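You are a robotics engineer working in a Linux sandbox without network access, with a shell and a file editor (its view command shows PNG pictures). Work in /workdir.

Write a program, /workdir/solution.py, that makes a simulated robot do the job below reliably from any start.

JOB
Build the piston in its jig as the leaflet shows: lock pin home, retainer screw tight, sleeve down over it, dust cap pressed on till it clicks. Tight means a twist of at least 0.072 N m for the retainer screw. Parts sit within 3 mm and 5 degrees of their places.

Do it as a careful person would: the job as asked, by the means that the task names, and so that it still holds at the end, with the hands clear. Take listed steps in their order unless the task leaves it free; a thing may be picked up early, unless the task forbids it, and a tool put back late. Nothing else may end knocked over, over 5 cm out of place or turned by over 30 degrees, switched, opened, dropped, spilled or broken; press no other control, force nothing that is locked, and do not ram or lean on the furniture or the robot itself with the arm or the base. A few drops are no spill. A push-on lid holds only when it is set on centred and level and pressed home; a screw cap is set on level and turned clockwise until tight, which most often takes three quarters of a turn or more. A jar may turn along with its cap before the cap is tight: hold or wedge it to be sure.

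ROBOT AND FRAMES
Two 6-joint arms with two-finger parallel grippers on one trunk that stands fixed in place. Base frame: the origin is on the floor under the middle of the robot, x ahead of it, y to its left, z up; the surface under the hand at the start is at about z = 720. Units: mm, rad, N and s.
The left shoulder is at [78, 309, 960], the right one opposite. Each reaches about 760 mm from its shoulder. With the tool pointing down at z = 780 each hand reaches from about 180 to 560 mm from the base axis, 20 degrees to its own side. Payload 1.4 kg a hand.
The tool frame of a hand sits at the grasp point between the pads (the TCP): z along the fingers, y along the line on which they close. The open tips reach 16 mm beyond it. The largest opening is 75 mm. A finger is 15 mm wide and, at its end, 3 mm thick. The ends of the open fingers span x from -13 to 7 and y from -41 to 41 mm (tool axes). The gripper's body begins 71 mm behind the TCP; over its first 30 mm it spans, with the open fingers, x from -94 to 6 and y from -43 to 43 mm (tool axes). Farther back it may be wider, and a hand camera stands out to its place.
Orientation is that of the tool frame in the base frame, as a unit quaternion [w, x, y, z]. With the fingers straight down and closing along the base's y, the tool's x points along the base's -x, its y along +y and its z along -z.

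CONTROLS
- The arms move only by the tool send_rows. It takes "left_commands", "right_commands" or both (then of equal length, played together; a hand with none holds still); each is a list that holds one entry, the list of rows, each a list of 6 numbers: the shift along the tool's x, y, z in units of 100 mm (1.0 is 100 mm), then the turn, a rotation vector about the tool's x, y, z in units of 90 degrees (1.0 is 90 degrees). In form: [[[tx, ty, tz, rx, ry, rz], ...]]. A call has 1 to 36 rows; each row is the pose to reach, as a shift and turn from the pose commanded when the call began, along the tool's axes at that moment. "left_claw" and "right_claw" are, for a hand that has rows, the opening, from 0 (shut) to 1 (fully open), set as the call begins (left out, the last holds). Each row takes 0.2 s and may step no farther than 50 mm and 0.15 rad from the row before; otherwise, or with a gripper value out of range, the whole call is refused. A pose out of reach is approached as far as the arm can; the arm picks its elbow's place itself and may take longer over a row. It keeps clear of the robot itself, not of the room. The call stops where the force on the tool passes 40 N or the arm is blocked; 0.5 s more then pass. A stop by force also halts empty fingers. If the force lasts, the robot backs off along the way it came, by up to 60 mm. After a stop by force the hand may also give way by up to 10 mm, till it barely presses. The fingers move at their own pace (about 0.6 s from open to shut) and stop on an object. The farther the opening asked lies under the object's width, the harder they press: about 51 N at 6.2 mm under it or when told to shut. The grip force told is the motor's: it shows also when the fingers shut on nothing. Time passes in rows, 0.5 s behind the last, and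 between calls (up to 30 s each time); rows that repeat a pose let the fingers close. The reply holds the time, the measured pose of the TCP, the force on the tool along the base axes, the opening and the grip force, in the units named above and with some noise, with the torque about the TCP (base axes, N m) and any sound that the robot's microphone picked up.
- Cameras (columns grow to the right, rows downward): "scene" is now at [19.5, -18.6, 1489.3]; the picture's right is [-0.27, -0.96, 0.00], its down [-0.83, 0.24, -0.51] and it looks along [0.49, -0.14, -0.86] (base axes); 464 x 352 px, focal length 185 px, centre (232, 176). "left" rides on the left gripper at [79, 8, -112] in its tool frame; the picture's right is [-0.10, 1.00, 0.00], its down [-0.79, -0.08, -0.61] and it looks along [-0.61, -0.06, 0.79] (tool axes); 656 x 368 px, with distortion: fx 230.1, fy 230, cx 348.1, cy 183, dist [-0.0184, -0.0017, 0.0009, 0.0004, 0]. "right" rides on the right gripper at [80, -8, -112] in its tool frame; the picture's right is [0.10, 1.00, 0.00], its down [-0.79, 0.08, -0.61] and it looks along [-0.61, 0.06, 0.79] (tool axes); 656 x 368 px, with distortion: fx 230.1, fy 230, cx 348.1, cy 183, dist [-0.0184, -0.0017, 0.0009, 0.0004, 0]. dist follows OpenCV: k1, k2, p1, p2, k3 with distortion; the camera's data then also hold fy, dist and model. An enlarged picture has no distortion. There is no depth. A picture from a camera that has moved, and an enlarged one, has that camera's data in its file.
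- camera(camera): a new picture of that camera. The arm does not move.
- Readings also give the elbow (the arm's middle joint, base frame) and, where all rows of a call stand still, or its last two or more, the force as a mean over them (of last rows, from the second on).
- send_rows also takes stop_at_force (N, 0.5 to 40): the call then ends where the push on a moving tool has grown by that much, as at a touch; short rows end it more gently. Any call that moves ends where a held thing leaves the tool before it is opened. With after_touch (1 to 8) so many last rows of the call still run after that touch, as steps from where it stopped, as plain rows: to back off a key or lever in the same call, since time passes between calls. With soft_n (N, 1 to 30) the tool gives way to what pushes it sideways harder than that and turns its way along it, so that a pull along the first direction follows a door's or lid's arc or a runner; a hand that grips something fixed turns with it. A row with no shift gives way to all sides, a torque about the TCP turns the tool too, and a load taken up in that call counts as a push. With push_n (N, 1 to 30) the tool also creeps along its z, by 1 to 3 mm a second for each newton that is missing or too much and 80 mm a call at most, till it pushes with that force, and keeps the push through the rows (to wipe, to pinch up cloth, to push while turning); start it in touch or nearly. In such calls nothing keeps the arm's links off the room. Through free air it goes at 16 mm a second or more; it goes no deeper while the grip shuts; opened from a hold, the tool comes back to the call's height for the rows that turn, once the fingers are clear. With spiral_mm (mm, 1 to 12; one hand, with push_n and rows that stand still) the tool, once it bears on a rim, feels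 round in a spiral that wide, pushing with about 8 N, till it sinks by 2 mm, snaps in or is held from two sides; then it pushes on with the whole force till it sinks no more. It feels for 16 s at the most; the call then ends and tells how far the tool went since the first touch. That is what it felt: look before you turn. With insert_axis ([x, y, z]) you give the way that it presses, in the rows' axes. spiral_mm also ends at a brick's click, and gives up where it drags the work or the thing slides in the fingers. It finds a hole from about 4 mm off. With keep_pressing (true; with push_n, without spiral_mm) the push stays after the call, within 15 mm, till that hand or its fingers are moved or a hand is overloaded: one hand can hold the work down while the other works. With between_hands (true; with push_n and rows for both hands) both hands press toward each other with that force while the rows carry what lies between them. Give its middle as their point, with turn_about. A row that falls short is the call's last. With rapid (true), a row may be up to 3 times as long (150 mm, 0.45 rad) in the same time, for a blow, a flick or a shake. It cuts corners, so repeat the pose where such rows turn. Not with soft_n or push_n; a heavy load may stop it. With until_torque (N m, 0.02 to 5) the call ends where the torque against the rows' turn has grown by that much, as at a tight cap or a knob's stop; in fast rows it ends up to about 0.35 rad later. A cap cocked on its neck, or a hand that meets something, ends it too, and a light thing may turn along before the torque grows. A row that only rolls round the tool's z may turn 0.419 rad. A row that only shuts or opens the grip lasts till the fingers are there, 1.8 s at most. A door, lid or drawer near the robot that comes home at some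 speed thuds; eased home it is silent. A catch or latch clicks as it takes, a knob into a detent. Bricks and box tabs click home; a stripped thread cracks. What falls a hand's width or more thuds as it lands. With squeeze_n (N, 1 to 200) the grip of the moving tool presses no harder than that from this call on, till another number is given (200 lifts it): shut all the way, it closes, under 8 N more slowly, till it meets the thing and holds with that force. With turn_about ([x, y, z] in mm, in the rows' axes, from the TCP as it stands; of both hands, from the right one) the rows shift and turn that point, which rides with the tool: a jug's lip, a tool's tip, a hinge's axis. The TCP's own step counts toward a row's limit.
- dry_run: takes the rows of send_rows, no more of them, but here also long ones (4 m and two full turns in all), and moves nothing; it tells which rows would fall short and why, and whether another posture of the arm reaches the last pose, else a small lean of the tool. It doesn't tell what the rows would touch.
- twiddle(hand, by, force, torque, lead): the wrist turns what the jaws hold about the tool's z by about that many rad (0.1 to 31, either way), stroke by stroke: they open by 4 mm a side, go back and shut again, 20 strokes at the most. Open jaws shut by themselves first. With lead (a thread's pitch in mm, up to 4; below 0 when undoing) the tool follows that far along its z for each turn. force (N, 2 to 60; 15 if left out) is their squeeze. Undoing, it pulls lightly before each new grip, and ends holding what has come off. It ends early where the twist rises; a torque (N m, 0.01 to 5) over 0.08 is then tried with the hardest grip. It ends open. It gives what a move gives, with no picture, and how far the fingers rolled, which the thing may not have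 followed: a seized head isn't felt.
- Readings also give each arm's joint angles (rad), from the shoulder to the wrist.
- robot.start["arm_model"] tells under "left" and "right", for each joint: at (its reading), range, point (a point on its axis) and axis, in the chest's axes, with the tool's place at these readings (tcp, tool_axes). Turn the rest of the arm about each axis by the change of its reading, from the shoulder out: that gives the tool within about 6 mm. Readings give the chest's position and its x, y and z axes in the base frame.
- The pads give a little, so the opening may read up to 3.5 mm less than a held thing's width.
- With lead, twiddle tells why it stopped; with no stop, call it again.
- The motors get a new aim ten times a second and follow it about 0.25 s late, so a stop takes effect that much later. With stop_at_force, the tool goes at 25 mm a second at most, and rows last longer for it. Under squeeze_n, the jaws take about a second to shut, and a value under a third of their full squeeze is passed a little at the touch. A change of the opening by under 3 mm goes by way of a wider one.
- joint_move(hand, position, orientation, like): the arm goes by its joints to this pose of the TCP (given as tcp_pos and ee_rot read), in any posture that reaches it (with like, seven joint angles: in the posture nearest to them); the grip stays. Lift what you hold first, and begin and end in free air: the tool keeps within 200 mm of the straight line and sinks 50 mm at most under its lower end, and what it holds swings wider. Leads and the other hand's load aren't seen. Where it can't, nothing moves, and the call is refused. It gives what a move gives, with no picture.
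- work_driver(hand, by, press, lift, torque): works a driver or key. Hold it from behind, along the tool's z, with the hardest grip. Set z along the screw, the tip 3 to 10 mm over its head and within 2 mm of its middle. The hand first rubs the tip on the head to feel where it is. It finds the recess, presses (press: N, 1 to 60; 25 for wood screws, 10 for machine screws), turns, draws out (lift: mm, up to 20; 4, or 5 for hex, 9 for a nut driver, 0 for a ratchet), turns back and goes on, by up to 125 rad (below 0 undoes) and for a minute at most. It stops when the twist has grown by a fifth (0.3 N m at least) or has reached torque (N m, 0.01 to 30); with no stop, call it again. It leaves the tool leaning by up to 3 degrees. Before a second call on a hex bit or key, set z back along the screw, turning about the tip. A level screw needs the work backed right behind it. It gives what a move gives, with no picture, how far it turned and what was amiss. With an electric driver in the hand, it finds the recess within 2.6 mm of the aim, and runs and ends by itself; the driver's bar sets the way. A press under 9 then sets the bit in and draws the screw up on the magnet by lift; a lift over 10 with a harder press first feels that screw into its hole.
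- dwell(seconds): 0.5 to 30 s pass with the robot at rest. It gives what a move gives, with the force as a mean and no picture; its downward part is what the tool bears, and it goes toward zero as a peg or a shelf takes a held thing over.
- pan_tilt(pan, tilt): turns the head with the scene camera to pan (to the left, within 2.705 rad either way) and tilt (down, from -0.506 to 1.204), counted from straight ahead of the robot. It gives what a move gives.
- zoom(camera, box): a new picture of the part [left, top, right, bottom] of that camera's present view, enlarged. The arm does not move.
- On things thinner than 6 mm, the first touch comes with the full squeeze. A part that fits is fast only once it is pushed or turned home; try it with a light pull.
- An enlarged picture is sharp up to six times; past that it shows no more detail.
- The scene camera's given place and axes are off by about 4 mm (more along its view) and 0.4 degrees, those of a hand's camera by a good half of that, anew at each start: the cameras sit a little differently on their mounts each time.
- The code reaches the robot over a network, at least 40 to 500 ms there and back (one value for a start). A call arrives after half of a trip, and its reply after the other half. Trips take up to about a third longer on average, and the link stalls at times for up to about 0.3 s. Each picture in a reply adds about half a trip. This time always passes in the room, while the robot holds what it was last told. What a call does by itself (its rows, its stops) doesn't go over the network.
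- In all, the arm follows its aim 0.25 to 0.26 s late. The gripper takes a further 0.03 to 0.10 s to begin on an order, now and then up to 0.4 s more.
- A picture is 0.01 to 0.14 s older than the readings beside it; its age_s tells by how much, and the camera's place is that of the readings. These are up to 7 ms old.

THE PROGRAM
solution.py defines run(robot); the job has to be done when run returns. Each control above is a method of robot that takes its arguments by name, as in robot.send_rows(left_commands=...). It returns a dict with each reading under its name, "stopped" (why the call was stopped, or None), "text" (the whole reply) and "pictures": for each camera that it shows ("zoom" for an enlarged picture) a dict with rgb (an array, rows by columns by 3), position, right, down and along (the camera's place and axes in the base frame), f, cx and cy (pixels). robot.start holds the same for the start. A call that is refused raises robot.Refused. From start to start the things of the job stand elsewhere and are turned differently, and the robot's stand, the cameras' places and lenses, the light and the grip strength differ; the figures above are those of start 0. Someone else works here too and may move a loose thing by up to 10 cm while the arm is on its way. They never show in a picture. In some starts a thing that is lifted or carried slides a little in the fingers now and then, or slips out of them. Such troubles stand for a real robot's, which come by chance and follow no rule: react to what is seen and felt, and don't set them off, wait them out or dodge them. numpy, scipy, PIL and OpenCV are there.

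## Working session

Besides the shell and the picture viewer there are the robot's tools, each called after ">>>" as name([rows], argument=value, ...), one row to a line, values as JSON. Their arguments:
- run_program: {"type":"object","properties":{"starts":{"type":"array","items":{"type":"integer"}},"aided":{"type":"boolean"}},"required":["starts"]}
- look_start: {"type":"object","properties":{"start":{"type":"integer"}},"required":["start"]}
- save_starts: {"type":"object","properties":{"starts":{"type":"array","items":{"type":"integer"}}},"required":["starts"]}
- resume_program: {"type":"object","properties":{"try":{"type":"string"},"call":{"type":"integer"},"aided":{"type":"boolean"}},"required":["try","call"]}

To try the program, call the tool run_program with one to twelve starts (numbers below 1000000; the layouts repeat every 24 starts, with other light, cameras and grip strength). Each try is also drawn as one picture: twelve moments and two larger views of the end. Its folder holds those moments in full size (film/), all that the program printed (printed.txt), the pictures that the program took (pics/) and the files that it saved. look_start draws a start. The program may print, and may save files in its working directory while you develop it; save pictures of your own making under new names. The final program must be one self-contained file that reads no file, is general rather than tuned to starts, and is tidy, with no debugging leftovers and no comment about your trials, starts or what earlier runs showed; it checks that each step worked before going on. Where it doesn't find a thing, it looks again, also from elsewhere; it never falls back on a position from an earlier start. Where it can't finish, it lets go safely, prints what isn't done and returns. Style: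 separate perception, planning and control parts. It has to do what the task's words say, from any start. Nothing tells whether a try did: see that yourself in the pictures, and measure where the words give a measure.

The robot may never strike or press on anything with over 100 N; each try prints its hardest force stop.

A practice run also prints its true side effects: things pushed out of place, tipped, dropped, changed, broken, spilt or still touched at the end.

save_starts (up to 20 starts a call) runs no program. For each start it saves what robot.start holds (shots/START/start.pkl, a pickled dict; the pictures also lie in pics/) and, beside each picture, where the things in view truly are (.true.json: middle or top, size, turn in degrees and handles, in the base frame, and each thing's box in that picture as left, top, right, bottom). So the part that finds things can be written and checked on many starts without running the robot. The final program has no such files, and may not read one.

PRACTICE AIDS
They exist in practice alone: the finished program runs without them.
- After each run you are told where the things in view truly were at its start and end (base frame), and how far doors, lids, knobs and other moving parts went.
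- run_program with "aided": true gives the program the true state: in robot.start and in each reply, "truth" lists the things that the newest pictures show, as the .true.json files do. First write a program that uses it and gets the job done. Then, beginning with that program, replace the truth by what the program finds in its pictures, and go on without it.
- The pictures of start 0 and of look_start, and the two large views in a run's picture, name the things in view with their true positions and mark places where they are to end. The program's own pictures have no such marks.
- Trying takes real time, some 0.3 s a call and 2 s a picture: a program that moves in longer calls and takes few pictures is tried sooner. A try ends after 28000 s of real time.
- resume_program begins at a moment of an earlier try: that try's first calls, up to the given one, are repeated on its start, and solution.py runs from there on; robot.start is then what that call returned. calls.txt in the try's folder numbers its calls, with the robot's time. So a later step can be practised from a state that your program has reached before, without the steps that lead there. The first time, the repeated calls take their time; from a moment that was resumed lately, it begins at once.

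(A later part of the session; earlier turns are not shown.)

```bash
cd /workdir; cat src/22_kinematics.py src/23_parts.py src/24_arm_model.py
```

```text
class Kinematics:
    """One arm as its motors know it. Angles count from the posture with the upper arm up and the tool down."""

    JOINTS = [0, 1, 3, 4, 5, 6]
    REST = np.array([0, 0, 1, 1, 1, 0]) * np.pi / 2
    AXES = np.array([Z, Y, Y, Y, X, Z])

    def __init__(self, model, chest):
        at, span, points, axes = (np.array(model[k])[self.JOINTS] for k in ("at", "range", "point", "axis"))
        T = chest
        for i in range(6):
            axis, point = unit(axes[i]), points[i].copy()
            axes[i], points[i] = T[:3, :3] @ axis, place(T, point)
            T = T @ shift(point) @ spin(axis, self.REST[i] - at[i]) @ shift(-point)
        self.sign = np.sign(np.sum(axes * self.AXES, 1))
        self.low, self.high = np.sort(self.sign[:, None] * (span - self.REST[:, None]), 1).T
        wrist = np.array([points[5, 0], 0, points[4, 2]])
        self.base = points[0] * [1, 1, 0]
        self.links = np.diff([self.base, *points[1:4], wrist], axis=0) * [1, 0, 1]
        self.reach = (place(T, model["tcp"]) - wrist) * [-1, 0, -1]

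    def from_readings(self, joints):
        return self.sign * (np.array(joints)[self.JOINTS] - self.REST)

    def to_readings(self, q):
        return np.insert(self.sign * q + self.REST, 2, 0).tolist()

    def chain(self, q):
        """The tool's pose, and each joint's axis and a point on it; q may be a stack of postures."""
        q = np.asarray(q, float)
        R, p = np.eye(3), self.base + np.zeros(q.shape[:-1] + (3,))
        axes, points = [], []
        for i in range(6):
            R = R @ rotation(q[..., i, None] * self.AXES[i])
            axes.append(R @ self.AXES[i])
            points.append(p)
            if i < 4:
                p = p + R @ self.links[i]
        R = R @ DOWN[:3, :3]
        return frame(R, p + R @ self.reach), np.stack(axes, -2), np.stack(points, -2)

    def pose(self, q):
        return self.chain(q)[0]

    def jacobian(self, q, point=(0, 0, 0)):
        """Shift of a point of the tool and turn of the tool (rows) for a turn of each joint (columns)."""
        T, axes, points = self.chain(q)
        return np.vstack([np.cross(axes, place(T, point) - points).T, axes.T])

    def solve(self, T):
        """The posture for a pose or for a stack of poses; NaN where the arm is too short."""
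        R = T[..., :3, :3]
        wrist = T[..., :3, 3] - R @ self.reach - self.base
        swing = bearing(wrist)
        R = rotation(-swing[..., None] * Z) @ R @ DOWN[:3, :3]
        pitch = np.arctan2(R[..., 0, 2], R[..., 2, 2])
        yaw, roll = -np.arcsin(np.clip(R[..., 1, 2], -1, 1)), np.arctan2(R[..., 1, 0], R[..., 1, 1])
        shoulder, upper, fore, neck = self.links[:, 2] + 1j * self.links[:, 0]
        span = wrist[..., 2] + 1j * norm(wrist[..., :2], axis=-1) - shoulder - neck * np.exp(1j * pitch)
        cosine = (abs(span) ** 2 - abs(upper) ** 2 - abs(fore) ** 2) / (2 * abs(upper * fore))
        elbow = np.arccos(np.where(abs(cosine) < 1, cosine, np.nan)) - np.angle(fore / upper)
        with np.errstate(invalid="ignore"):
            lift = np.angle(span / (upper + fore * np.exp(1j * elbow)))
        return np.stack([swing, lift, elbow, wrap(pitch - lift - elbow), yaw, roll], -1)

    def slack(self, q):
        """How far a posture keeps from the joints' ends, from a stretched elbow and from a locked wrist."""
        low = np.maximum(self.low, [-2.2, -9, -1.2, -9, -1.35, -9])
        high = np.minimum(self.high, [2.2, 9, 9, 9, 1.35, 9])
        return np.nan_to_num(np.minimum(q - low, high - q).min(-1), nan=-1)

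    def nearest(self, q, T, weights=(12, 12, 12, 1200, 1200, 1200), trust=1500):
        """Joint angles refined by a reading of the tool's pose, which is finer than their own."""
        A, weights = self.pose(q), np.array(weights)
        miss = np.r_[T[:3, 3] - A[:3, 3], rotation_vector(T[:3, :3] @ A[:3, :3].T)] * weights
        J = self.jacobian(q) * weights[:, None]
        return q + np.linalg.solve(J.T @ J + np.eye(6) * trust ** 2, J.T @ miss)
PLATES = 11.5


class Kind:
    """What is known beforehand of a thing: its shape, its telling colour and the ways it can lie.

    It is laid out in one of its rests, and a fall may leave it in one of its upsets. A flat thing that has come to lie
    upside down tips upright when it is let go in the pose toppling.
    """

    def __init__(self, shape, colour, rests=(HERE,), upsets=(), turns=1, least=0.3, flat=False):
        self.shape, self.colour, self.rests, self.upsets, self.turns, self.least = shape, colour, rests, upsets, turns, least
        self.middle = (shape.skin.min(0) + shape.skin.max(0)) / 2
        self.radius = norm(shape.skin - self.middle, axis=1).max()
        on_table = [rest for rest in [*rests, *upsets] if self.lowest(rest) < 2]
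        self.stable = on_table[:2 + len(upsets)]
        self.fallen = [*rests, *upsets, *(shift(PLATES * Z) @ rest for rest in on_table)]
        self.toppling = [shift(51.5 * Z) @ spin(Y, 74 * DEG) @ shift(-self.middle)] * flat

    def lowest(self, T):
        return place(T, self.shape.skin)[..., 2].min(-1)

    def lying(self, rest, spot, headings):
        """Poses of the thing in that rest, with its middle over the spot."""
        middle = place(rest, self.middle) * [1, 1, 0]
        return shift([spot[0], spot[1], TABLE]) @ spin(Z, np.asarray(headings, float)) @ shift(-middle) @ rest

    def headings(self, rest):
        """The headings that have to be tried to find it in that rest; turns is its symmetry, 0 for a round thing."""
        if abs(rest[2, 2]) < 0.99:
            return np.arange(24) * np.pi / 12
        return np.arange(-180, 180, 8 * self.turns) * DEG / self.turns if self.turns else np.zeros(1)


def on_side(height, rise, roll=0.0):
    return shift(height * Z) @ spin(Y, (90 - rise) * DEG) @ spin(Z, roll * DEG)


def upside_down(height):
    return shift(height * Z) @ DOWN


KINDS = {
    "jig": Kind(jig_shape(), "orange", least=0.4),
    "stand": Kind(stand_shape(), "dark", turns=2),
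    "driver": Kind(driver_shape(), "yellow", [shift(18 * Z)], turns=2, least=0.2),
    "board": Kind(board_shape(), "white", turns=2),
    "fork": Kind(fork_shape(), "dark", turns=4),
    "rest": Kind(rest_shape(), "dark", turns=2),
    "cap": Kind(cap_shape(), "red", upsets=[upside_down(19)], turns=0, flat=True),
    "sleeve": Kind(sleeve_shape(), "dark", upsets=[on_side(27.8, 2.1), upside_down(52.2)], turns=0, least=0.22),
    "seal": Kind(seal_shape(), "brown", [shift(22 * Z), HERE], [upside_down(6.9)], turns=0, flat=True),
    "retainer": Kind(retainer_shape(), "grey", [shift(21 * Z), HERE], [upside_down(7.8)], turns=0, flat=True),
    "pin": Kind(pin_shape(), "red", [on_side(11.2, -6)], turns=0, least=0.2),
    "rod": Kind(rod_shape(), "metal", [on_side(23.5, 4.5, 90), on_side(22.8, 15), on_side(23.2, 9, 45),
                                       on_side(23.2, 9, -45)], turns=2, least=0.2),
    "screw": Kind(screw_shape(), "metal", [shift(11.7 * Z)], [on_side(4.35, 10)], turns=0, least=0.15),
}


CORNERS = np.array([[-5.8, 0, 16], [6.6, 0, 16]])


def by_corner(low, tilts=range(-20, 51, 5), depth=6.2):
    """Grasps from above on an upright round thing, with the fingers' lowest corner at the height low."""
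    tilts = np.array(tilts) * DEG
    aside = np.maximum(0.5, depth * (1 - abs(tilts) / (45 * DEG))) * np.where(tilts < 0, 1, -1)
    corner = CORNERS[(tilts >= 0).astype(int)]
    return shift(np.outer(aside, X) + low * Z) @ leaning(0, tilts) @ shift(-corner)


def when_upset(name, height, low, headings=(0,)):
    """Grasps from above on a round thing that lies upset, over a height of its own axis and turned from that axis."""
    upset = KINDS[name].upsets[0]
    grasps = np.vstack([spin(Z, heading * DEG) @ by_corner(low, range(-35, 51, 5)) for heading in headings])
    return inv(upset) @ shift(place(upset, height * Z) * [1, 1, 0]) @ grasps


def by_pad(height, pad, tilts):
    """Grasps that put a point of the pads on the thing's axis at that height."""
    return shift(height * Z) @ leaning(0, np.array(tilts) * DEG) @ shift(-np.array(pad, float))


def by_ends(height, away):
    """Grasps with the jaws along the thing's axis and the fingertips so far away from it."""
    return shift(height * Z) @ spin(X, np.array([-90, 90]) * DEG) @ shift([-0.4, 0, -16 - away])


def by_tips(height, facing):
    """Poses of shut fingers whose foremost corner bears on the middle of a thing's end."""
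    tilt, roll = grid(np.arange(0, 61, 10) * DEG, np.arange(0, 360, 30) * DEG)
    turned = spin(Y, tilt) @ spin(Z, roll)
    corners = np.array(list(itertools.product((-5.3, 6.1), (-2, 2), [16])))
    weights = np.exp(2 * place(turned, corners)[..., 2])
    return shift(height * Z) @ facing @ turned @ shift(-weights @ corners / weights.sum(1, keepdims=True))


class Hold:
    """One way to hold a part: the tool's poses in the part's frame, turned about its axis; alike ones share a key.

    Across a slim place the jaws may come askew, since they turn the part straight as they shut. Where the fingers
    stand out beyond the part, they have to let go of it early.
    """

    def __init__(self, width, grasps, turns=range(0, 360, 10), round_part=True, seats=True, leeway=3.0, early=0.0):
        self.width, self.seats, self.leeway, self.early = width, seats, leeway, early
        self.slim = width < 15 and not seats
        index, turns = grid(np.arange(len(grasps)), np.array(turns))
        self.grasps = spin(Z, turns * DEG) @ grasps[index]
        self.alike = index * 360 + (0 if round_part else turns % 180)

    def least_alike(self, cost):
        """For each grasp, the least cost among the grasps that differ from it only by the part's symmetry."""
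        least = np.empty_like(cost)
        for key in np.unique(self.alike):
            least[..., self.alike == key] = cost[..., self.alike == key].min(-1, keepdims=True)
        return least


class Part:
    """How a thing is held, and how it goes into its seat on the thing named on.

    tip is the point that goes in first, entry how far before the seat that happens, short how far before the seat
    the fingers let go, tolerance how exactly the tip has to be aimed (mm, degrees), and force how hard it may be pushed.
    ledge is the height over the seat of what lies under the fingertips, back the place of the end that is pushed,
    and home how near to its seat the part has to come.
    """

    def __init__(self, name, holds, on, seat, tip, entry, short=0.0, tolerance=(0.55, 1.4), force=4.0, squeeze=200,
                 ledge=-99.0, back=None, home=1.2):
        self.name, self.holds, self.on, self.seat = name, holds, on, seat
        self.tip, self.entry, self.short, self.tolerance = tip * Z, entry, short, np.multiply(tolerance, [1, DEG])
        self.force, self.squeeze, self.ledge, self.home = force, squeeze, ledge, home
        self.slack = 1.5 + entry / 30
        self.inward = Z if tip > 0 else -Z
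        self.shown = (back or 0.0) * Z
        self.push = back and Hold(0.0, by_tips(back, HERE if tip > 0 else DOWN), range(0, 360, 20))

    def before(self, seat, distance):
        return seat @ shift(-distance * self.inward)

    def let_go_at(self, grip):
        """How far before the seat the fingers have to let go, with the part held like that."""
        return max(self.short, self.ledge + 0.5 - place(inv(grip), CORNERS)[:, 2].min())


ALL_ROUND = range(-180, 180, 10)
SIDEWAYS = [*range(-140, -44, 10), *range(49, 141, 7)]
ROD_HOLDS = [Hold(47.1, by_pad(3.5, (1, 0, 9), [*range(-130, -39, 10), *range(0, 137, 8)]), round_part=False),
             Hold(12.2, by_pad(-46.4, (0, 0, 4), ALL_ROUND), (90, 270), False, False),
             Hold(39.2, by_pad(-46.4, (0.5, 0, 11), ALL_ROUND), (0, 180), False, False),
             Hold(7.1, by_ends(3.55, 12), round_part=False, seats=False)]
PIN_HOLDS = [Hold(22.5, by_pad(-13.5, (0.5, 0, 10.5), SIDEWAYS)), Hold(23.3, by_ends(-11.65, 5.8), seats=False),
             Hold(10.3, by_pad(16, (0.5, 0, 11.5), SIDEWAYS), seats=False)]
SEAL_HOLDS = [Hold(48.6, by_corner(1.0), leeway=1.7), Hold(48.6, when_upset("seal", 0, 1.5), seats=False, leeway=1.7)]
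RETAINER_HOLDS = [Hold(44.2, by_corner(3.7), leeway=1.3), Hold(44.2, when_upset("retainer", 0, 1.5), seats=False, leeway=1.7)]
SCREW_HOLDS = [Hold(8.8, by_corner(-4.0), leeway=1.6, early=1.0),
               Hold(8.8, when_upset("screw", 1.8, 1.0, (0, 180)), leeway=1.4, early=4.0),
               Hold(4.9, when_upset("screw", -6.8, 0.7, (0, 180)), seats=False, leeway=1.4),
               Hold(15.3, when_upset("screw", -3.7, 0.7, (90, 270)), seats=False, leeway=1.4)]
SLEEVE_HOLDS = [Hold(59.2, by_corner(38.0)), Hold(56.6, when_upset("sleeve", 27, 18.0, (0, 180)), seats=False)]
CAP_HOLDS = [Hold(21.8, by_corner(9.0), leeway=2.0), Hold(59.8, when_upset("cap", 0, 7.0), seats=False)]
TURNING = by_corner(0.0, range(5, 56, 5), 5.0)
PARTS = {part.name: part for part in (
    Part("rod", ROD_HOLDS, "jig", shift(80 * Z), -66.0, 66.0, short=8.0, tolerance=(0.8, 0.9), force=8, ledge=2.0),
    Part("pin", PIN_HOLDS, "jig", shift([-30.84, 0, 33.5]) @ ALONG_X, 57.0, 57.0, short=22.0, tolerance=(0.65, 1.4),
         force=6, back=-23.3),
    Part("seal", SEAL_HOLDS, "rod", shift(7.0 * Z), 0.0, 4.9, squeeze=25),
    Part("retainer", RETAINER_HOLDS, "seal", shift(2.35 * Z), 0.0, 4.55, squeeze=25, ledge=4.55),
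    Part("screw", SCREW_HOLDS, "retainer", shift(7.8 * Z), -11.4, 11.4, short=6.0, tolerance=(0.7, 2.0), squeeze=25,
         ledge=0.0),
    Part("sleeve", SLEEVE_HOLDS, "seal", shift(-29.3 * Z), 0.0, 36.4, tolerance=(0.55, 1.0), force=20),
    Part("cap", CAP_HOLDS, "sleeve", shift(47.4 * Z), 0.0, 4.8, short=1.0,
         tolerance=(0.65, 1.5), back=19.0, home=2.5),
)}


class Bench:
    """Where the things are believed to be."""

    def __init__(self):
        self.poses = {}
        self.mounted = ["jig"]
        self.shapes = {name: kind.shape for name, kind in KINDS.items()}

    def add(self, name, shape, T):
        self.shapes[name], self.poses[name] = shape, T

    def middle(self, name):
        return place(self.poses[name], KINDS[name].middle)

    def seat(self, part):
        return (self.poses[part.on] if part.on in self.mounted else self.seat(PARTS[part.on])) @ part.seat

    def misfit(self, part):
        """How far a part lies before its seat, how far beside the seat's axis, and how much it leans."""
        if part.name not in self.poses:
            return np.full(3, np.inf)
        T = inv(self.seat(part)) @ self.poses[part.name]
        return np.array([-T[:3, 3] @ part.inward, norm(T[:2, 3]), angle_between(T[:3, 2], Z)])

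    def has_entered(self, part):
        return (self.misfit(part) < [part.entry - 1, 4.5, 8 * DEG]).all()

    def is_home(self, part):
        return (abs(self.misfit(part)) < [part.home, 4.0, 4 * DEG]).all()

    def mount(self, part):
        """Notes that a part sits level in its seat."""
        seat = self.seat(part)
        T = inv(seat) @ self.poses[part.name]
        self.poses[part.name] = seat @ shift(T[:3, 3] * [1, 1, 0]) @ spin(Z, bearing(T[:3, 0]))
        self.mounted.append(part.name)

    def shift_stack(self, way):
        for name in ("rod", "seal", "retainer", "screw"):
            self.poses[name] = shift(way) @ self.poses[name]

    def things(self, but=()):
        return [(self.shapes[name], T) for name, T in self.poses.items() if name not in but]

    def prisms(self, but=()):
        return [prism.moved(T) for shape, T in self.things(but) for prism in shape.prisms]

    def gaps(self, name, T):
        """How far a thing at T is from the table, and how far from the nearest other thing."""
        points = place(T, np.vstack([self.shapes[name].skin, self.shapes[name].spots]))
        return points[:, 2].min() - TABLE, min(prism.distance(points).min() for prism in self.prisms([name]))

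    def turn_board(self):
        """The board looks alike from both ends; what stands on its pedestals tells them apart."""
        for name, x in PEDESTALS.items():
            if name in self.poses and "board" in self.poses:
                if norm(place(inv(self.poses["board"]), self.poses[name][:3, 3]) - [-x, 0, 22]) < 8:
                    self.poses["board"] = self.poses["board"] @ spin(Z, np.pi)
NO_BALLS = np.zeros((0, 4))


def hand_balls(opening):
    """Balls (x, y, z, radius) that cover a hand, in the tool's frame; the fingertips are covered closely."""
    balls = [[x, y, -88, 26] for x in (-76, -44, -12) for y in (-26, 26)]
    balls += [[-44, 0, z, 36] for z in (-115, -145)] + [[86, 0, -120, 26], [48, 0, -124, 16], [18, 0, -128, 16]]
    for side in (-1, 1):
        finger = [[x, 1.3, 14.7, 1.3] for x in (5.3, -0.5, -5.5)] + [[x, 1.9, 9, 1.9] for x in (4.7, -3, -10.5)]
        finger += [[x, 2.6, 2, 2.6] for x in (4, -6, -15)] + [[x, 3.5, -7, 3.5] for x in (3, -9, -21)]
        finger += [[x, 5.5, -18, 5.5] for x in (1, -14, -28)] + [[x, 8, -33, 8] for x in (-1, -19, -37)]
        finger += [[x, 14, -55, 14] for x in (-6, -29, -52)] + [[-73, 14, -60, 13]] + [[-87, y, -59, 9.5] for y in (7, 21)]
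        balls += [[x, side * (opening / 2 + y), z, r] for x, y, z, r in finger]
    return np.array(balls, float)


class ArmModel:
    """Where an arm truly is for given readings. Its errors are learned from the hand's pictures of the jig."""

    SLACK = np.array([0.15, 0.08, 0, 0, 0.09, 0.09]) * DEG
    SAG = np.array([0, 0, 0, 1, 1, 1]) * 5.8e-3 * DEG
    SPREAD = np.r_[np.array([1, 1, 1.2, 2.5, 2.5, 2.5]) * DEG, [15] * 3, [DEG] * 3, [2] * 3, [0.5 * DEG] * 3]
    SCATTER = np.array([0.06, 0.06, 0.06, 0.1, 0.1, 0.1]) * DEG
    WEIGHT_AT = np.array([-35.0, 0, -110])

    def __init__(self, kinematics, mount):
        self.kinematics, self.mount = kinematics, mount
        self.errors = np.zeros(18)
        self.trim = np.zeros(6)
        self.sights = []

    def chain(self, q, errors=None):
        """The true pose of the tool, and each joint's axis and a point on it."""
        errors = self.errors + np.r_[self.trim, np.zeros(12)] if errors is None else errors
        T, axes, points = self.kinematics.chain(q)
        lever = np.sum(axes * np.cross(Z, place(T, self.WEIGHT_AT)[..., None, :] - points), -1)
        T, axes, points = self.kinematics.chain(q + errors[:6] + self.SAG * lever)
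        base = shift(400 * X + 800 * Z) @ twist(errors[6:12]) @ shift(-400 * X - 800 * Z)
        return base @ T @ twist(errors[12:]), axes, place(base, points)

    def tool(self, q):
        return self.chain(q)[0]

    def solve(self, T, rounds=3):
        """The posture that truly brings the tool to a pose, or to each of a stack of poses; NaN if out of reach."""
        q = self.kinematics.solve(T)
        guess = np.where(np.isnan(q), [0, 1, -1, -0.5, 0, 0], q)
        for _ in range(rounds):
            q = self.kinematics.solve(T @ inv(self.tool(guess)) @ self.kinematics.pose(guess))
            guess = np.where(np.isnan(q), guess, q)
        return q

    def balls(self, q, opening, extra=NO_BALLS):
        """Centres and radii of the balls that cover the arm, its hand and what that holds."""
        T, axes, points = self.chain(q)
        shoulder, elbow, wrist, neck = (points[..., i, :] for i in (1, 2, 3, 4))
        bend = elbow + 60 * unit(np.cross(wrist - elbow, axes[..., 2, :]))
        arm = [(shoulder + t * (elbow - shoulder), 58) for t in (0.3, 0.65, 1)]
        arm += [(bend + t * (wrist - bend), r) for t, r in ((0.15, 60), (0.4, 45), (0.6, 42), (0.8, 42), (1, 45))]
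        arm += [(neck, 45), (neck + 55 * axes[..., 4, :], 48)]
        hand = np.vstack([hand_balls(opening), extra])
        centres = np.concatenate([np.stack([c for c, _ in arm], -2), place(T, hand[:, :3])], -2)
        return centres, np.r_[[r for _, r in arm], hand[:, 3]]

    def motion(self, q, point):
        """Shift of a point of the room that rides with the tool, and the tool's turn, for a turn of each joint."""
        return self.kinematics.jacobian(q, place(inv(self.tool(q)), point))

    def doubt(self, q, point, scale=1.0):
        """Covariance of that shift and turn, as the joints' play leaves it."""
        J = self.motion(q, point) * self.SCATTER
        return (J @ J.T + np.diag([0.15] * 3 + [0.0003] * 3) ** 2) * scale ** 2

    def learn(self, q, camera, jig, information):
        """Takes in a camera pose that was measured on the jig, with the information on the jig's apparent pose."""
        covariance = np.linalg.inv(information + 1e-4 * np.eye(6)) + self.doubt(q, jig[:3, 3])
        self.sights.append((q, inv(camera) @ jig, np.linalg.cholesky(np.linalg.inv(covariance)).T))
        postures, seen, roots = (np.array(column) for column in zip(*self.sights))

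        def misses(errors):
            off = untwist(inv(jig) @ self.chain(postures, errors)[0] @ self.mount @ seen)
            return (roots @ off[..., None])[..., 0]

        weights = np.ones((len(postures), 1))
        for _ in range(5):
            miss = misses(self.errors)
            J = np.array([((misses(self.errors + 1e-3 * step) - miss) * weights).ravel() for step in np.diag(self.SPREAD)]).T * 1e3
            pull = J.T @ (miss * weights).ravel() + self.errors / self.SPREAD
            self.errors = self.errors - self.SPREAD * np.linalg.solve(J.T @ J + np.eye(18), pull)
            weights = (1 + (misses(self.errors) ** 2).mean(1, keepdims=True) / 6) ** -0.5
        self.trim = np.zeros(6)
        return np.sqrt((misses(self.errors) ** 2).mean(1))

    def set_true(self, q, T):
        """Trims the joints' errors so that this posture gives that pose of the tool."""
        for _ in range(2):
            A = self.tool(q)
            miss = np.r_[T[:3, 3] - A[:3, 3], rotation_vector(T[:3, :3] @ A[:3, :3].T)]
            weights = np.repeat([10, 500], 3)
            J = self.kinematics.jacobian(q) * weights[:, None]
            self.trim = self.trim + np.linalg.solve(J.T @ J + 1e4 * np.eye(6), J.T @ (miss * weights))
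```

```bash
cd /workdir; cat src/40_planner.py src/41_grasps.py
```

```text
# ======================================================================================================
# Planning
# ======================================================================================================

LEVERS = np.array([500, 500, 400, 280, 280, 170])
ROOM = [Prism(shift([0, 0, 700]), [183, 450, 200]), Prism(shift([0, 0, 1200]), [60, 60, 400], 60),
        Prism(shift([900, 0, 900]), [100, 900, 400])]
FAR = 60.0


class Planner:
    """Finds postures and ways that keep the arms clear of the things, of the room and of each other."""

    def __init__(self, bench, arms):
        self.bench, self.arms = bench, arms
        self.random = np.random.default_rng(0)

    def load_balls(self, arm):
        if arm.load is None:
            return NO_BALLS
        skin = place(arm.grip, self.bench.shapes[arm.load].skin)
        return np.c_[skin, np.ones(len(skin))][::1 + len(skin) // 60]

    def taken_up_by(self, arm):
        """The balls that cover an arm where it is and where it is about to go."""
        spots, sizes = arm.model.balls(np.array([arm.posture, *arm.reserved]), arm.width, self.load_balls(arm))
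        return spots.reshape(-1, 3), np.tile(sizes, len(spots))

    def clearance(self, arm, q, opening=None, extra=None, but=(), alone=False):
        """For each posture, the least distance of arm, hand and load from all but the things in but (up to FAR)."""
        q = np.atleast_2d(q)
        least = np.full(len(q), -FAR)
        ok = self.within_range(arm, q)
        if ok.any():
            centres, radii = arm.model.balls(q[ok], arm.width if opening is None else opening,
                                             self.load_balls(arm) if extra is None else extra)
            gaps = np.minimum(centres[..., 2] - TABLE - radii, FAR)
            radii = np.broadcast_to(radii, gaps.shape)
            squares = (centres ** 2).sum(-1)
            for prism in self.bench.prisms(but) + ROOM:
                middle = prism.pose[:3, 3]
                near = squares - 2 * centres @ middle + middle @ middle < (norm(prism.half) + radii + gaps) ** 2
                near[:, :3] = False
                if near.any():
                    gaps[near] = np.minimum(gaps[near], prism.distance(centres[near]) - radii[near])
            least[ok] = gaps.min(1)
            if not alone:
                spots, sizes = self.taken_up_by(arm.other)
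                apart = np.sqrt(abs(squares[..., None] - 2 * centres @ spots.T + (spots ** 2).sum(1)))
                least[ok] = np.minimum(least[ok], (apart - sizes - radii[..., None]).min((1, 2)) - 10)
        return least

    def risk(self, arm, q, opening):
        """A cost for postures near to the things that a touch would upset; their places are known only from afar."""
        centres, radii = arm.model.balls(q, opening)
        prisms = self.bench.prisms([name for name in self.bench.poses if name not in ("driver", "leaflet")])
        gaps = np.min([(prism.distance(centres) - radii).min(1) for prism in prisms], 0, initial=FAR)
        return 4 * np.exp(-np.maximum(gaps, 0) / 5)

    @staticmethod
    def within_range(arm, q, slack=0.04):
        return arm.kinematics.slack(q) > slack

    def route(self, arm, goal, margin=25.0):
        """Postures that lead to the goal; close to both ends the margin shrinks to what is there."""
        ends = np.array([arm.posture, goal])
        poses, room = arm.model.tool(ends), self.clearance(arm, ends)
        nodes = np.vstack([ends, self.stopovers(arm, poses, margin)])
        lengths = norm((nodes[:, None] - nodes) * LEVERS, axis=2) + 30
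        checked = set()
        for _ in range(150):
            total, previous = dijkstra(lengths, indices=0, return_predecessors=True)
            if total[1] > 1e6:
                break
            stops = [1]
            while stops[0]:
                stops.insert(0, previous[stops[0]])
            for a, b in zip(stops, stops[1:]):
                if (a, b) not in checked:
                    q = np.linspace(nodes[a], nodes[b], int(lengths[a, b] / 14) + 2)
                    away = norm(arm.model.tool(q)[:, None, :3, 3] - poses[:, :3, 3], axis=2)
                    if (self.clearance(arm, q) < np.minimum(margin, (room - 1.5 + 0.25 * away).min(1))).any():
                        lengths[a, b] = lengths[b, a] = 1e7
                        break
                    checked.add((a, b))
            else:
                return nodes[stops[1:]]
        if margin > 15:
            return self.route(arm, goal, 14.0)
        raise NoWay(f"no free way for the {arm.side} arm")

    def stopovers(self, arm, ends, margin):
        """Free postures above and behind both ends of a way, and scattered between them."""
        random, count = self.random, 150
        inward = unit((arm.kinematics.base - ends[:, :3, 3]) * [1, 1, 0])
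        near = [shift(up * Z + back * inward[i]) @ ends[i] for i in (0, 1) for up, back in
                ((30, 0), (60, 0), (110, 0), (180, 0), (40, 40), (90, 60), (160, 90), (0, 60), (30, 130))]
        near += [T @ shift(-back * Z) for T in ends for back in (40, 90)]
        poses = between(ends[0], ends[1], count - 1)
        poses[:, :3, :3] = rotation(np.outer(random.normal(0, 0.4, count), Z)) @ poses[:, :3, :3]
        poses[:, :3, 3] += random.normal(0, 90, (count, 3)) + 60 * Z + 70 * inward.mean(0)
        q = arm.model.solve(np.vstack([near, poses]), 1)
        needed = np.r_[np.full(len(near), min(margin, 8)), np.full(count, margin + 5)]
        return q[self.clearance(arm, q) > needed][:70]

    def viewpoints(self, arm, target, distances, margin=25.0, lift=(12, 26), but=(), count=1500):
        """Free postures, and their cameras' places, from which the hand's camera sees a target past its fingers."""
        random = self.random
        wrist = random.uniform([-1.5, -1.0, -1.9], [0.3, 1.0, 1.9], (count, 3))
        R = spin(Z, bearing(target - arm.kinematics.base)) @ spin(Y, wrist[:, 0]) @ spin(X, wrist[:, 1]) @ spin(Z, wrist[:, 2]) @ DOWN
        aside, up = random.uniform(-0.3, 0.3, count), random.uniform(*lift, count) * DEG
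        seen_at = unit(np.c_[aside, -np.tan(up), np.ones(count)]) * random.uniform(*distances, (count, 1))
        q = arm.model.solve(shift(target) @ R @ shift(-place(arm.model.mount, seen_at)), 1)
        q = q[self.within_range(arm, q, 0.1)]
        q = q[self.clearance(arm, q) > margin]
        eyes = (arm.model.tool(q) @ arm.model.mount)[:, :3, 3]
        clear = ~self.things_hide(eyes, target, but) & ~self.arm_hides(arm.other, eyes, target)
        return q[clear], eyes[clear]

    def lookout(self, arm, target, but):
        """A posture from which a hand sees the target from low down and across the other hand's line of sight."""
        across = bearing(arm.other.camera[:3, 3] - target)
        for margin in (30, 18):
            q, eyes = self.viewpoints(arm, target, (165, 260), margin, but=but, count=3000)
            if len(q):
                way = unit(eyes - target)
                cost = 2 * np.cos(bearing(way) - across) ** 2 + 6 * (way[:, 2] - 0.42) ** 2 + norm(eyes - target, axis=1) / 120
                cost += 2 * np.maximum(way[:, 0] - 0.2, 0) + 0.15 / arm.kinematics.slack(q)
                return q[cost.argmin()]
        return None

    def overlook(self, target, distances, but=()):
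        """The hand, and its posture, that sees a spot on the table most nearly from above; None for both if there is none."""
        best = (0.3, None, None)
        for arm in self.arms:
            q, eyes = self.viewpoints(arm, target, distances, 35, but=but)
            steep = unit(eyes - target)[:, 2] - 0.03 / arm.kinematics.slack(q)
            if len(q) and steep.max() > best[0]:
                best = steep.max(), arm, q[steep.argmax()]
        return best[1:]

    def things_hide(self, eyes, target, but=()):
        """For which of the eyes a thing stands before the target."""
        lines = target + unit(eyes - target)[:, None] * np.arange(12, 130, 8)[:, None]
        return np.any([prism.distance(lines).min(1) < 2 for prism in self.bench.prisms(but)], 0)

    @staticmethod
    def arm_hides(arm, eyes, target):
        ways = unit(eyes - target)
        spots, sizes = arm.model.balls(arm.posture, arm.width)
        along = np.clip(ways @ (spots - target).T, 0, norm(eyes - target, axis=1)[:, None])
        gaps = norm(target + along[..., None] * ways[:, None] - spots, axis=2) - sizes
        return ((gaps < np.minimum(6, 0.2 * along)) & (along > 4)).any(1)
def raised(T, height):
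    """The tool's pose moved as straight up as it can be without a step toward either jaw."""
    jaws = T[..., :3, 1]
    return shift(height * unit(Z - jaws[..., 2:] * jaws)) @ T


def askew(T, angle):
    """The tool's pose swung about the upright between its fingertips."""
    return swung(T, place(T, 11 * Z), angle)


class Move:
    """A hand's grasp on a part (the tool in the part's frame), and the pose in which it sets the part down."""

    def __init__(self, part, arm, hold, grasp, goal, cost):
        self.part, self.arm, self.hold, self.grasp, self.goal, self.cost = part, arm, hold, grasp, goal, cost
        self.spare, self.skew, self.seats, self.topples = 15, 0.0, False, False

    @property
    def opening(self):
        return min(OPEN, self.hold.width + self.spare)

    def tool_on(self, T):
        """The tool's pose in which the jaws shut on the part at T."""
        return askew(T @ self.grasp, self.skew)


class GraspPlanner:
    """Chooses hand and grasp so that a part can be both picked up and put where it has to go."""

    LIFT = 30.0
    # how much wider than the part the jaws open, how far askew they come (degrees), and what that costs
    STYLES = ((18, 0, 0), (11, 0, 1.5), (7, 0, 4), (26, 20, 5), (26, -20, 5), (34, 38, 8), (34, -38, 8))

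    def __init__(self, planner):
        self.planner, self.bench = planner, planner.bench
        self.failures = []

    def ease(self, arm, poses, level=6.0):
        """How awkward each of the tool's poses is for the arm; infinite out of reach or down on the table."""
        q = arm.kinematics.solve(poses)
        slack = arm.kinematics.slack(q)
        corners = np.array([[80, 0, -115, 1], [-90, 30, -55, 1], [-90, -30, -55, 1]])
        cost = 0.25 / np.maximum(slack, 0.01) + 0.6 * q[..., 4] ** 2 + 0.1 * q[..., 5] ** 2
        cost += level * poses[..., 2, 1] ** 2 + 0.8 * (1 + poses[..., 2, 2])
        for failed, posture in self.failures:
            cost += 2.5 * (failed is arm) * np.exp(-((q - posture) ** 2).sum(-1) / 0.5 ** 2)
        return np.where((slack > 0.08) & ((poses[..., 2, :] @ corners.T).min(-1) > TABLE + 8), cost, np.inf)

    @staticmethod
    def leverage(poses, seat):
        """How far the soft wrist stands beside the axis of a seat, in units of half the hand's length."""
        return norm(place(inv(seat) @ poses, [-44, 0, -240])[:, :2], axis=1) / 120

    def with_room(self, arm, cost, poses, opening, needed, but=()):
        """Adds to the costs what it takes to be in these poses with the jaws so far open."""
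        cost, some = cost.copy(), np.isfinite(cost)
        if some.any():
            q = arm.model.solve(poses[some], 2)
            room = self.planner.clearance(arm, q, opening, NO_BALLS, but, True)
            cost[some] += np.where(room > needed, 2 / np.maximum(room - needed + 1, 1) + self.planner.risk(arm, q, opening), np.inf)
        return cost

    def pick_costs(self, arm, hold, part, T, spare, skew=0.0):
        if skew and not hold.slim:
            return np.full(len(hold.grasps), np.inf)
        poses, opening = askew(T @ hold.grasps, skew), min(OPEN, hold.width + spare)
        cost = self.with_room(arm, self.ease(arm, poses), poses, opening, 0.3)
        cost = self.with_room(arm, cost, poses, hold.width, 0.3, [part.name])
        for lift in (0.3 * self.LIFT, self.LIFT):
            cost = self.with_room(arm, cost, raised(poses, lift), opening, 0.3)
        some = np.isfinite(cost)
        for lift in (12, 50) * some.any().item():
            eyes = (raised(poses[some], lift) @ arm.model.mount)[:, :3, 3]
            cost[some] += 2.5 * self.planner.things_hide(eyes, place(T, KINDS[part.name].middle), [part.name])
        return cost

    def seat_costs(self, arm, hold, part, seat):
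        skin = place(part.before(seat, part.entry + 14), KINDS[part.name].shape.skin)
        if not hold.seats or any(p.distance(skin).min() < 8 for p in self.bench.prisms([part.name, *self.bench.mounted])):
            return np.full(len(hold.grasps), np.inf)
        poses, above = (part.before(seat, distance) @ hold.grasps for distance in (part.short + hold.early, part.entry + 14))
        cost = (self.ease(arm, poses) + self.ease(arm, above)) / 2
        cost += (0.1 + part.force / 16) * self.leverage(poses, seat) ** 2 + hold.early / 2
        cost = self.with_room(arm, cost, poses, hold.width + 10, 2, [part.name])
        return self.with_room(arm, cost, above, hold.width, 6, [part.name])

    def costs(self, method, part, *arguments):
        return {(arm, hold): method(arm, hold, part, *arguments) for arm in self.planner.arms for hold in part.holds}

    @staticmethod
    def link(part, first, second, goal):
        """The best move with the costs first at the one end and second at the other."""
        moves = []
        for arm, hold in first:
            total = first[arm, hold] + hold.least_alike(second[arm, hold])
            a = total.argmin()
            b = np.where(hold.alike == hold.alike[a], second[arm, hold], np.inf).argmin()
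            moves.append(Move(part, arm, hold, hold.grasps[a], goal @ hold.grasps[b] @ inv(hold.grasps[a]), total[a]))
        return min(moves, key=lambda move: move.cost)

    def best_move(self, part):
        """The move that seats a part or, if that is awkward, lays it out better."""
        seat = self.bench.seat(part)
        seats = self.costs(self.seat_costs, part, seat)
        moves = []
        for spare, skew, penalty in self.STYLES:
            if moves and moves[0].cost < penalty + 9:
                break
            picks = self.costs(self.pick_costs, part, self.bench.poses[part.name], spare, skew * DEG)
            new = [self.link(part, picks, seats, seat)]
            new[0].seats = True
            if min([new[0].cost + penalty] + [move.cost for move in moves]) > 9:
                new += self.lay_outs(part, min(spare, 18), picks, seats)
            for move in new:
                move.spare, move.skew, move.cost = spare, skew * DEG, move.cost + penalty
            moves = sorted(moves + new, key=lambda move: move.cost)
        return moves[0]

    def choose(self, part):
        """The next move toward seating a part; it may take another part out of the way."""
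        bench, move = self.bench, self.best_move(part)
        places = np.array([bench.middle(part.name), part.before(bench.seat(part), part.entry)[:3, 3]])
        for other in PARTS.values():
            if move.cost < 13 or other is part or other.name in bench.mounted or other.name not in bench.poses:
                continue
            if norm(places - bench.middle(other.name), axis=1).min() < 170:
                kept = bench.poses.pop(other.name)
                freed = self.best_move(part).cost
                bench.poses[other.name] = kept
                if freed < min(move.cost - 6, 1e3):
                    picks = self.costs(self.pick_costs, other, kept, 15)
                    asides = self.lay_outs(other, 15, picks, picks)
                    if asides:
                        return min(asides, key=lambda aside: aside.cost)
        if not np.isfinite(move.cost):
            raise Trouble(f"no hand can get at the {part.name}")
        return move

    def choose_push(self, part, seat):
        """The hand, and the pose of its shut fingers on the part, that push it home with the least strain on the wrist."""
        moves, now = [], self.bench.poses[part.name]
        poses = seat @ part.push.grasps
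        for arm in self.planner.arms:
            cost = self.ease(arm, poses, 1.0) + 2 * self.leverage(poses, seat) ** 2
            cost[cost > np.sort(cost)[150]] = np.inf
            cost = self.with_room(arm, cost, poses, 0, 6, [part.name])
            cost = self.with_room(arm, cost, part.before(now, 3) @ part.push.grasps, 0, 2)
            cost = self.with_room(arm, cost, part.before(now, 12) @ part.push.grasps, 0, 6)
            moves.append(Move(part, arm, part.push, part.push.grasps[cost.argmin()], seat, cost.min()))
        move = min(moves, key=lambda move: move.cost)
        if not np.isfinite(move.cost):
            raise Trouble(f"no hand can push the {part.name}")
        return move

    def choose_stroke(self, seat, arms, steps):
        """A hand, and its poses along an easy clockwise stroke about the screw, of up to so many steps of 10 degrees."""
        headings, best = np.arange(180, -181, -10) * DEG, (-np.inf, None, None)
        for arm in arms:
            toward = bearing(seat[:3, 3] - arm.kinematics.base)
            for grasp in TURNING:
                poses = shift(seat[:3, 3]) @ spin(Z, toward + headings) @ grasp
                cost = self.with_room(arm, self.ease(arm, poses), shift(3 * Z) @ poses, 22, 2, ["screw"])
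                cost += 3 * angle_between(grasp[:3, 2], -Z)
                for a, b in itertools.combinations(range(len(poses)), 2):
                    if 3 <= b - a <= steps and (b - a) / 2 - cost[a:b + 1].max() > best[0]:
                        best = (b - a) / 2 - cost[a:b + 1].max(), arm, poses[a:b + 1]
        if best[1] is None:
            raise Trouble("no hand can turn the screw")
        return best[1:]

    def free_spots(self, part, count=6):
        """Spots on the table with room for a part and a hand; later parts keep out of the pin's way to the jig."""
        x, y = grid(np.arange(300, 540, 20.0), np.arange(-300, 301, 20.0))
        spots = np.c_[x, y, np.full(len(x), TABLE + 10)]
        prisms = self.bench.prisms([part.name])
        if part.name not in ("rod", "pin"):
            prisms.append(Prism(self.bench.poses["jig"] @ shift(-150 * X), [150, 80, 50]))
        room = np.min([prism.distance(spots) for prism in prisms], 0) - KINDS[part.name].radius
        merit, chosen = np.where(room > 12, np.minimum(room, 60) - abs(y) / 15 - abs(x - 400) / 8, -np.inf), []
        while len(chosen) < count and np.isfinite(merit).any():
            chosen.append(spots[merit.argmax()])
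            merit[norm(spots - chosen[-1], axis=1) < 75] = -np.inf
        return chosen

    def lay_outs(self, part, spare, picks, seats):
        """Moves to free spots, with the cost of going on from there to the seat added."""
        kind, kept = KINDS[part.name], self.bench.poses[part.name]
        picks = {key: cost for key, cost in picks.items() if np.isfinite(cost).any()}
        seats = {key: cost for key, cost in seats.items() if np.isfinite(cost).any()}
        lays = [(rest, rest) for rest in kind.stable] + [(pose, HERE) for pose in kind.toppling if kept[2, 2] < 0]
        lays = np.array([[kind.lying(pose, spot, heading * DEG) for pose in lay] for spot in self.free_spots(part) for lay in lays
                         for heading in range(0, 360, 30 if abs(lay[0][2, 2]) < 0.99 else 360)])
        if not (picks and seats and len(lays)):
            return []

        def estimate(costs, poses):
            totals = []
            for (arm, hold), cost in costs.items():
                cost = hold.least_alike(cost)
                some = np.isfinite(cost)
                totals.append((self.ease(arm, poses[:, None] @ hold.grasps[some]) + cost[some]).min(1))
            return np.min(totals, 0)

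        moves = []
        for T, rest in lays[np.argsort(estimate(picks, lays[:, 0]) + np.minimum(estimate(seats, lays[:, 1]), 30))[:12]]:
            self.bench.poses[part.name] = T
            move = self.link(part, picks, {key: self.pick_costs(*key, part, T, spare) for key in picks}, T)
            if np.isfinite(move.cost):
                self.bench.poses[part.name] = rest
                again = {key: self.pick_costs(*key, part, rest, 18) for key in seats}
                move.cost += min(self.link(part, seats, again, rest).cost, 30)
                move.topples = not np.allclose(T, rest)
                moves.append(move)
            if len(moves) == 3:
                break
        self.bench.poses[part.name] = kept
        return moves

    def letting_go(self, move, goal):
        """The tool's pose that sets a part down at the goal, or as nearly so as it still can after a slide in the fingers."""
        arm, kind = move.arm, KINDS[move.part.name]
        tools = between(goal @ inv(arm.grip), goal @ move.grasp, 4)
        tools = shift(np.outer(kind.lowest(goal) - kind.lowest(tools @ arm.grip), Z)) @ tools
        room = np.minimum(self.planner.clearance(arm, arm.model.solve(tools), extra=NO_BALLS, alone=True), 0)
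        return shift(min(-room.max(), 8) * Z) @ tools[room.argmax()]
```

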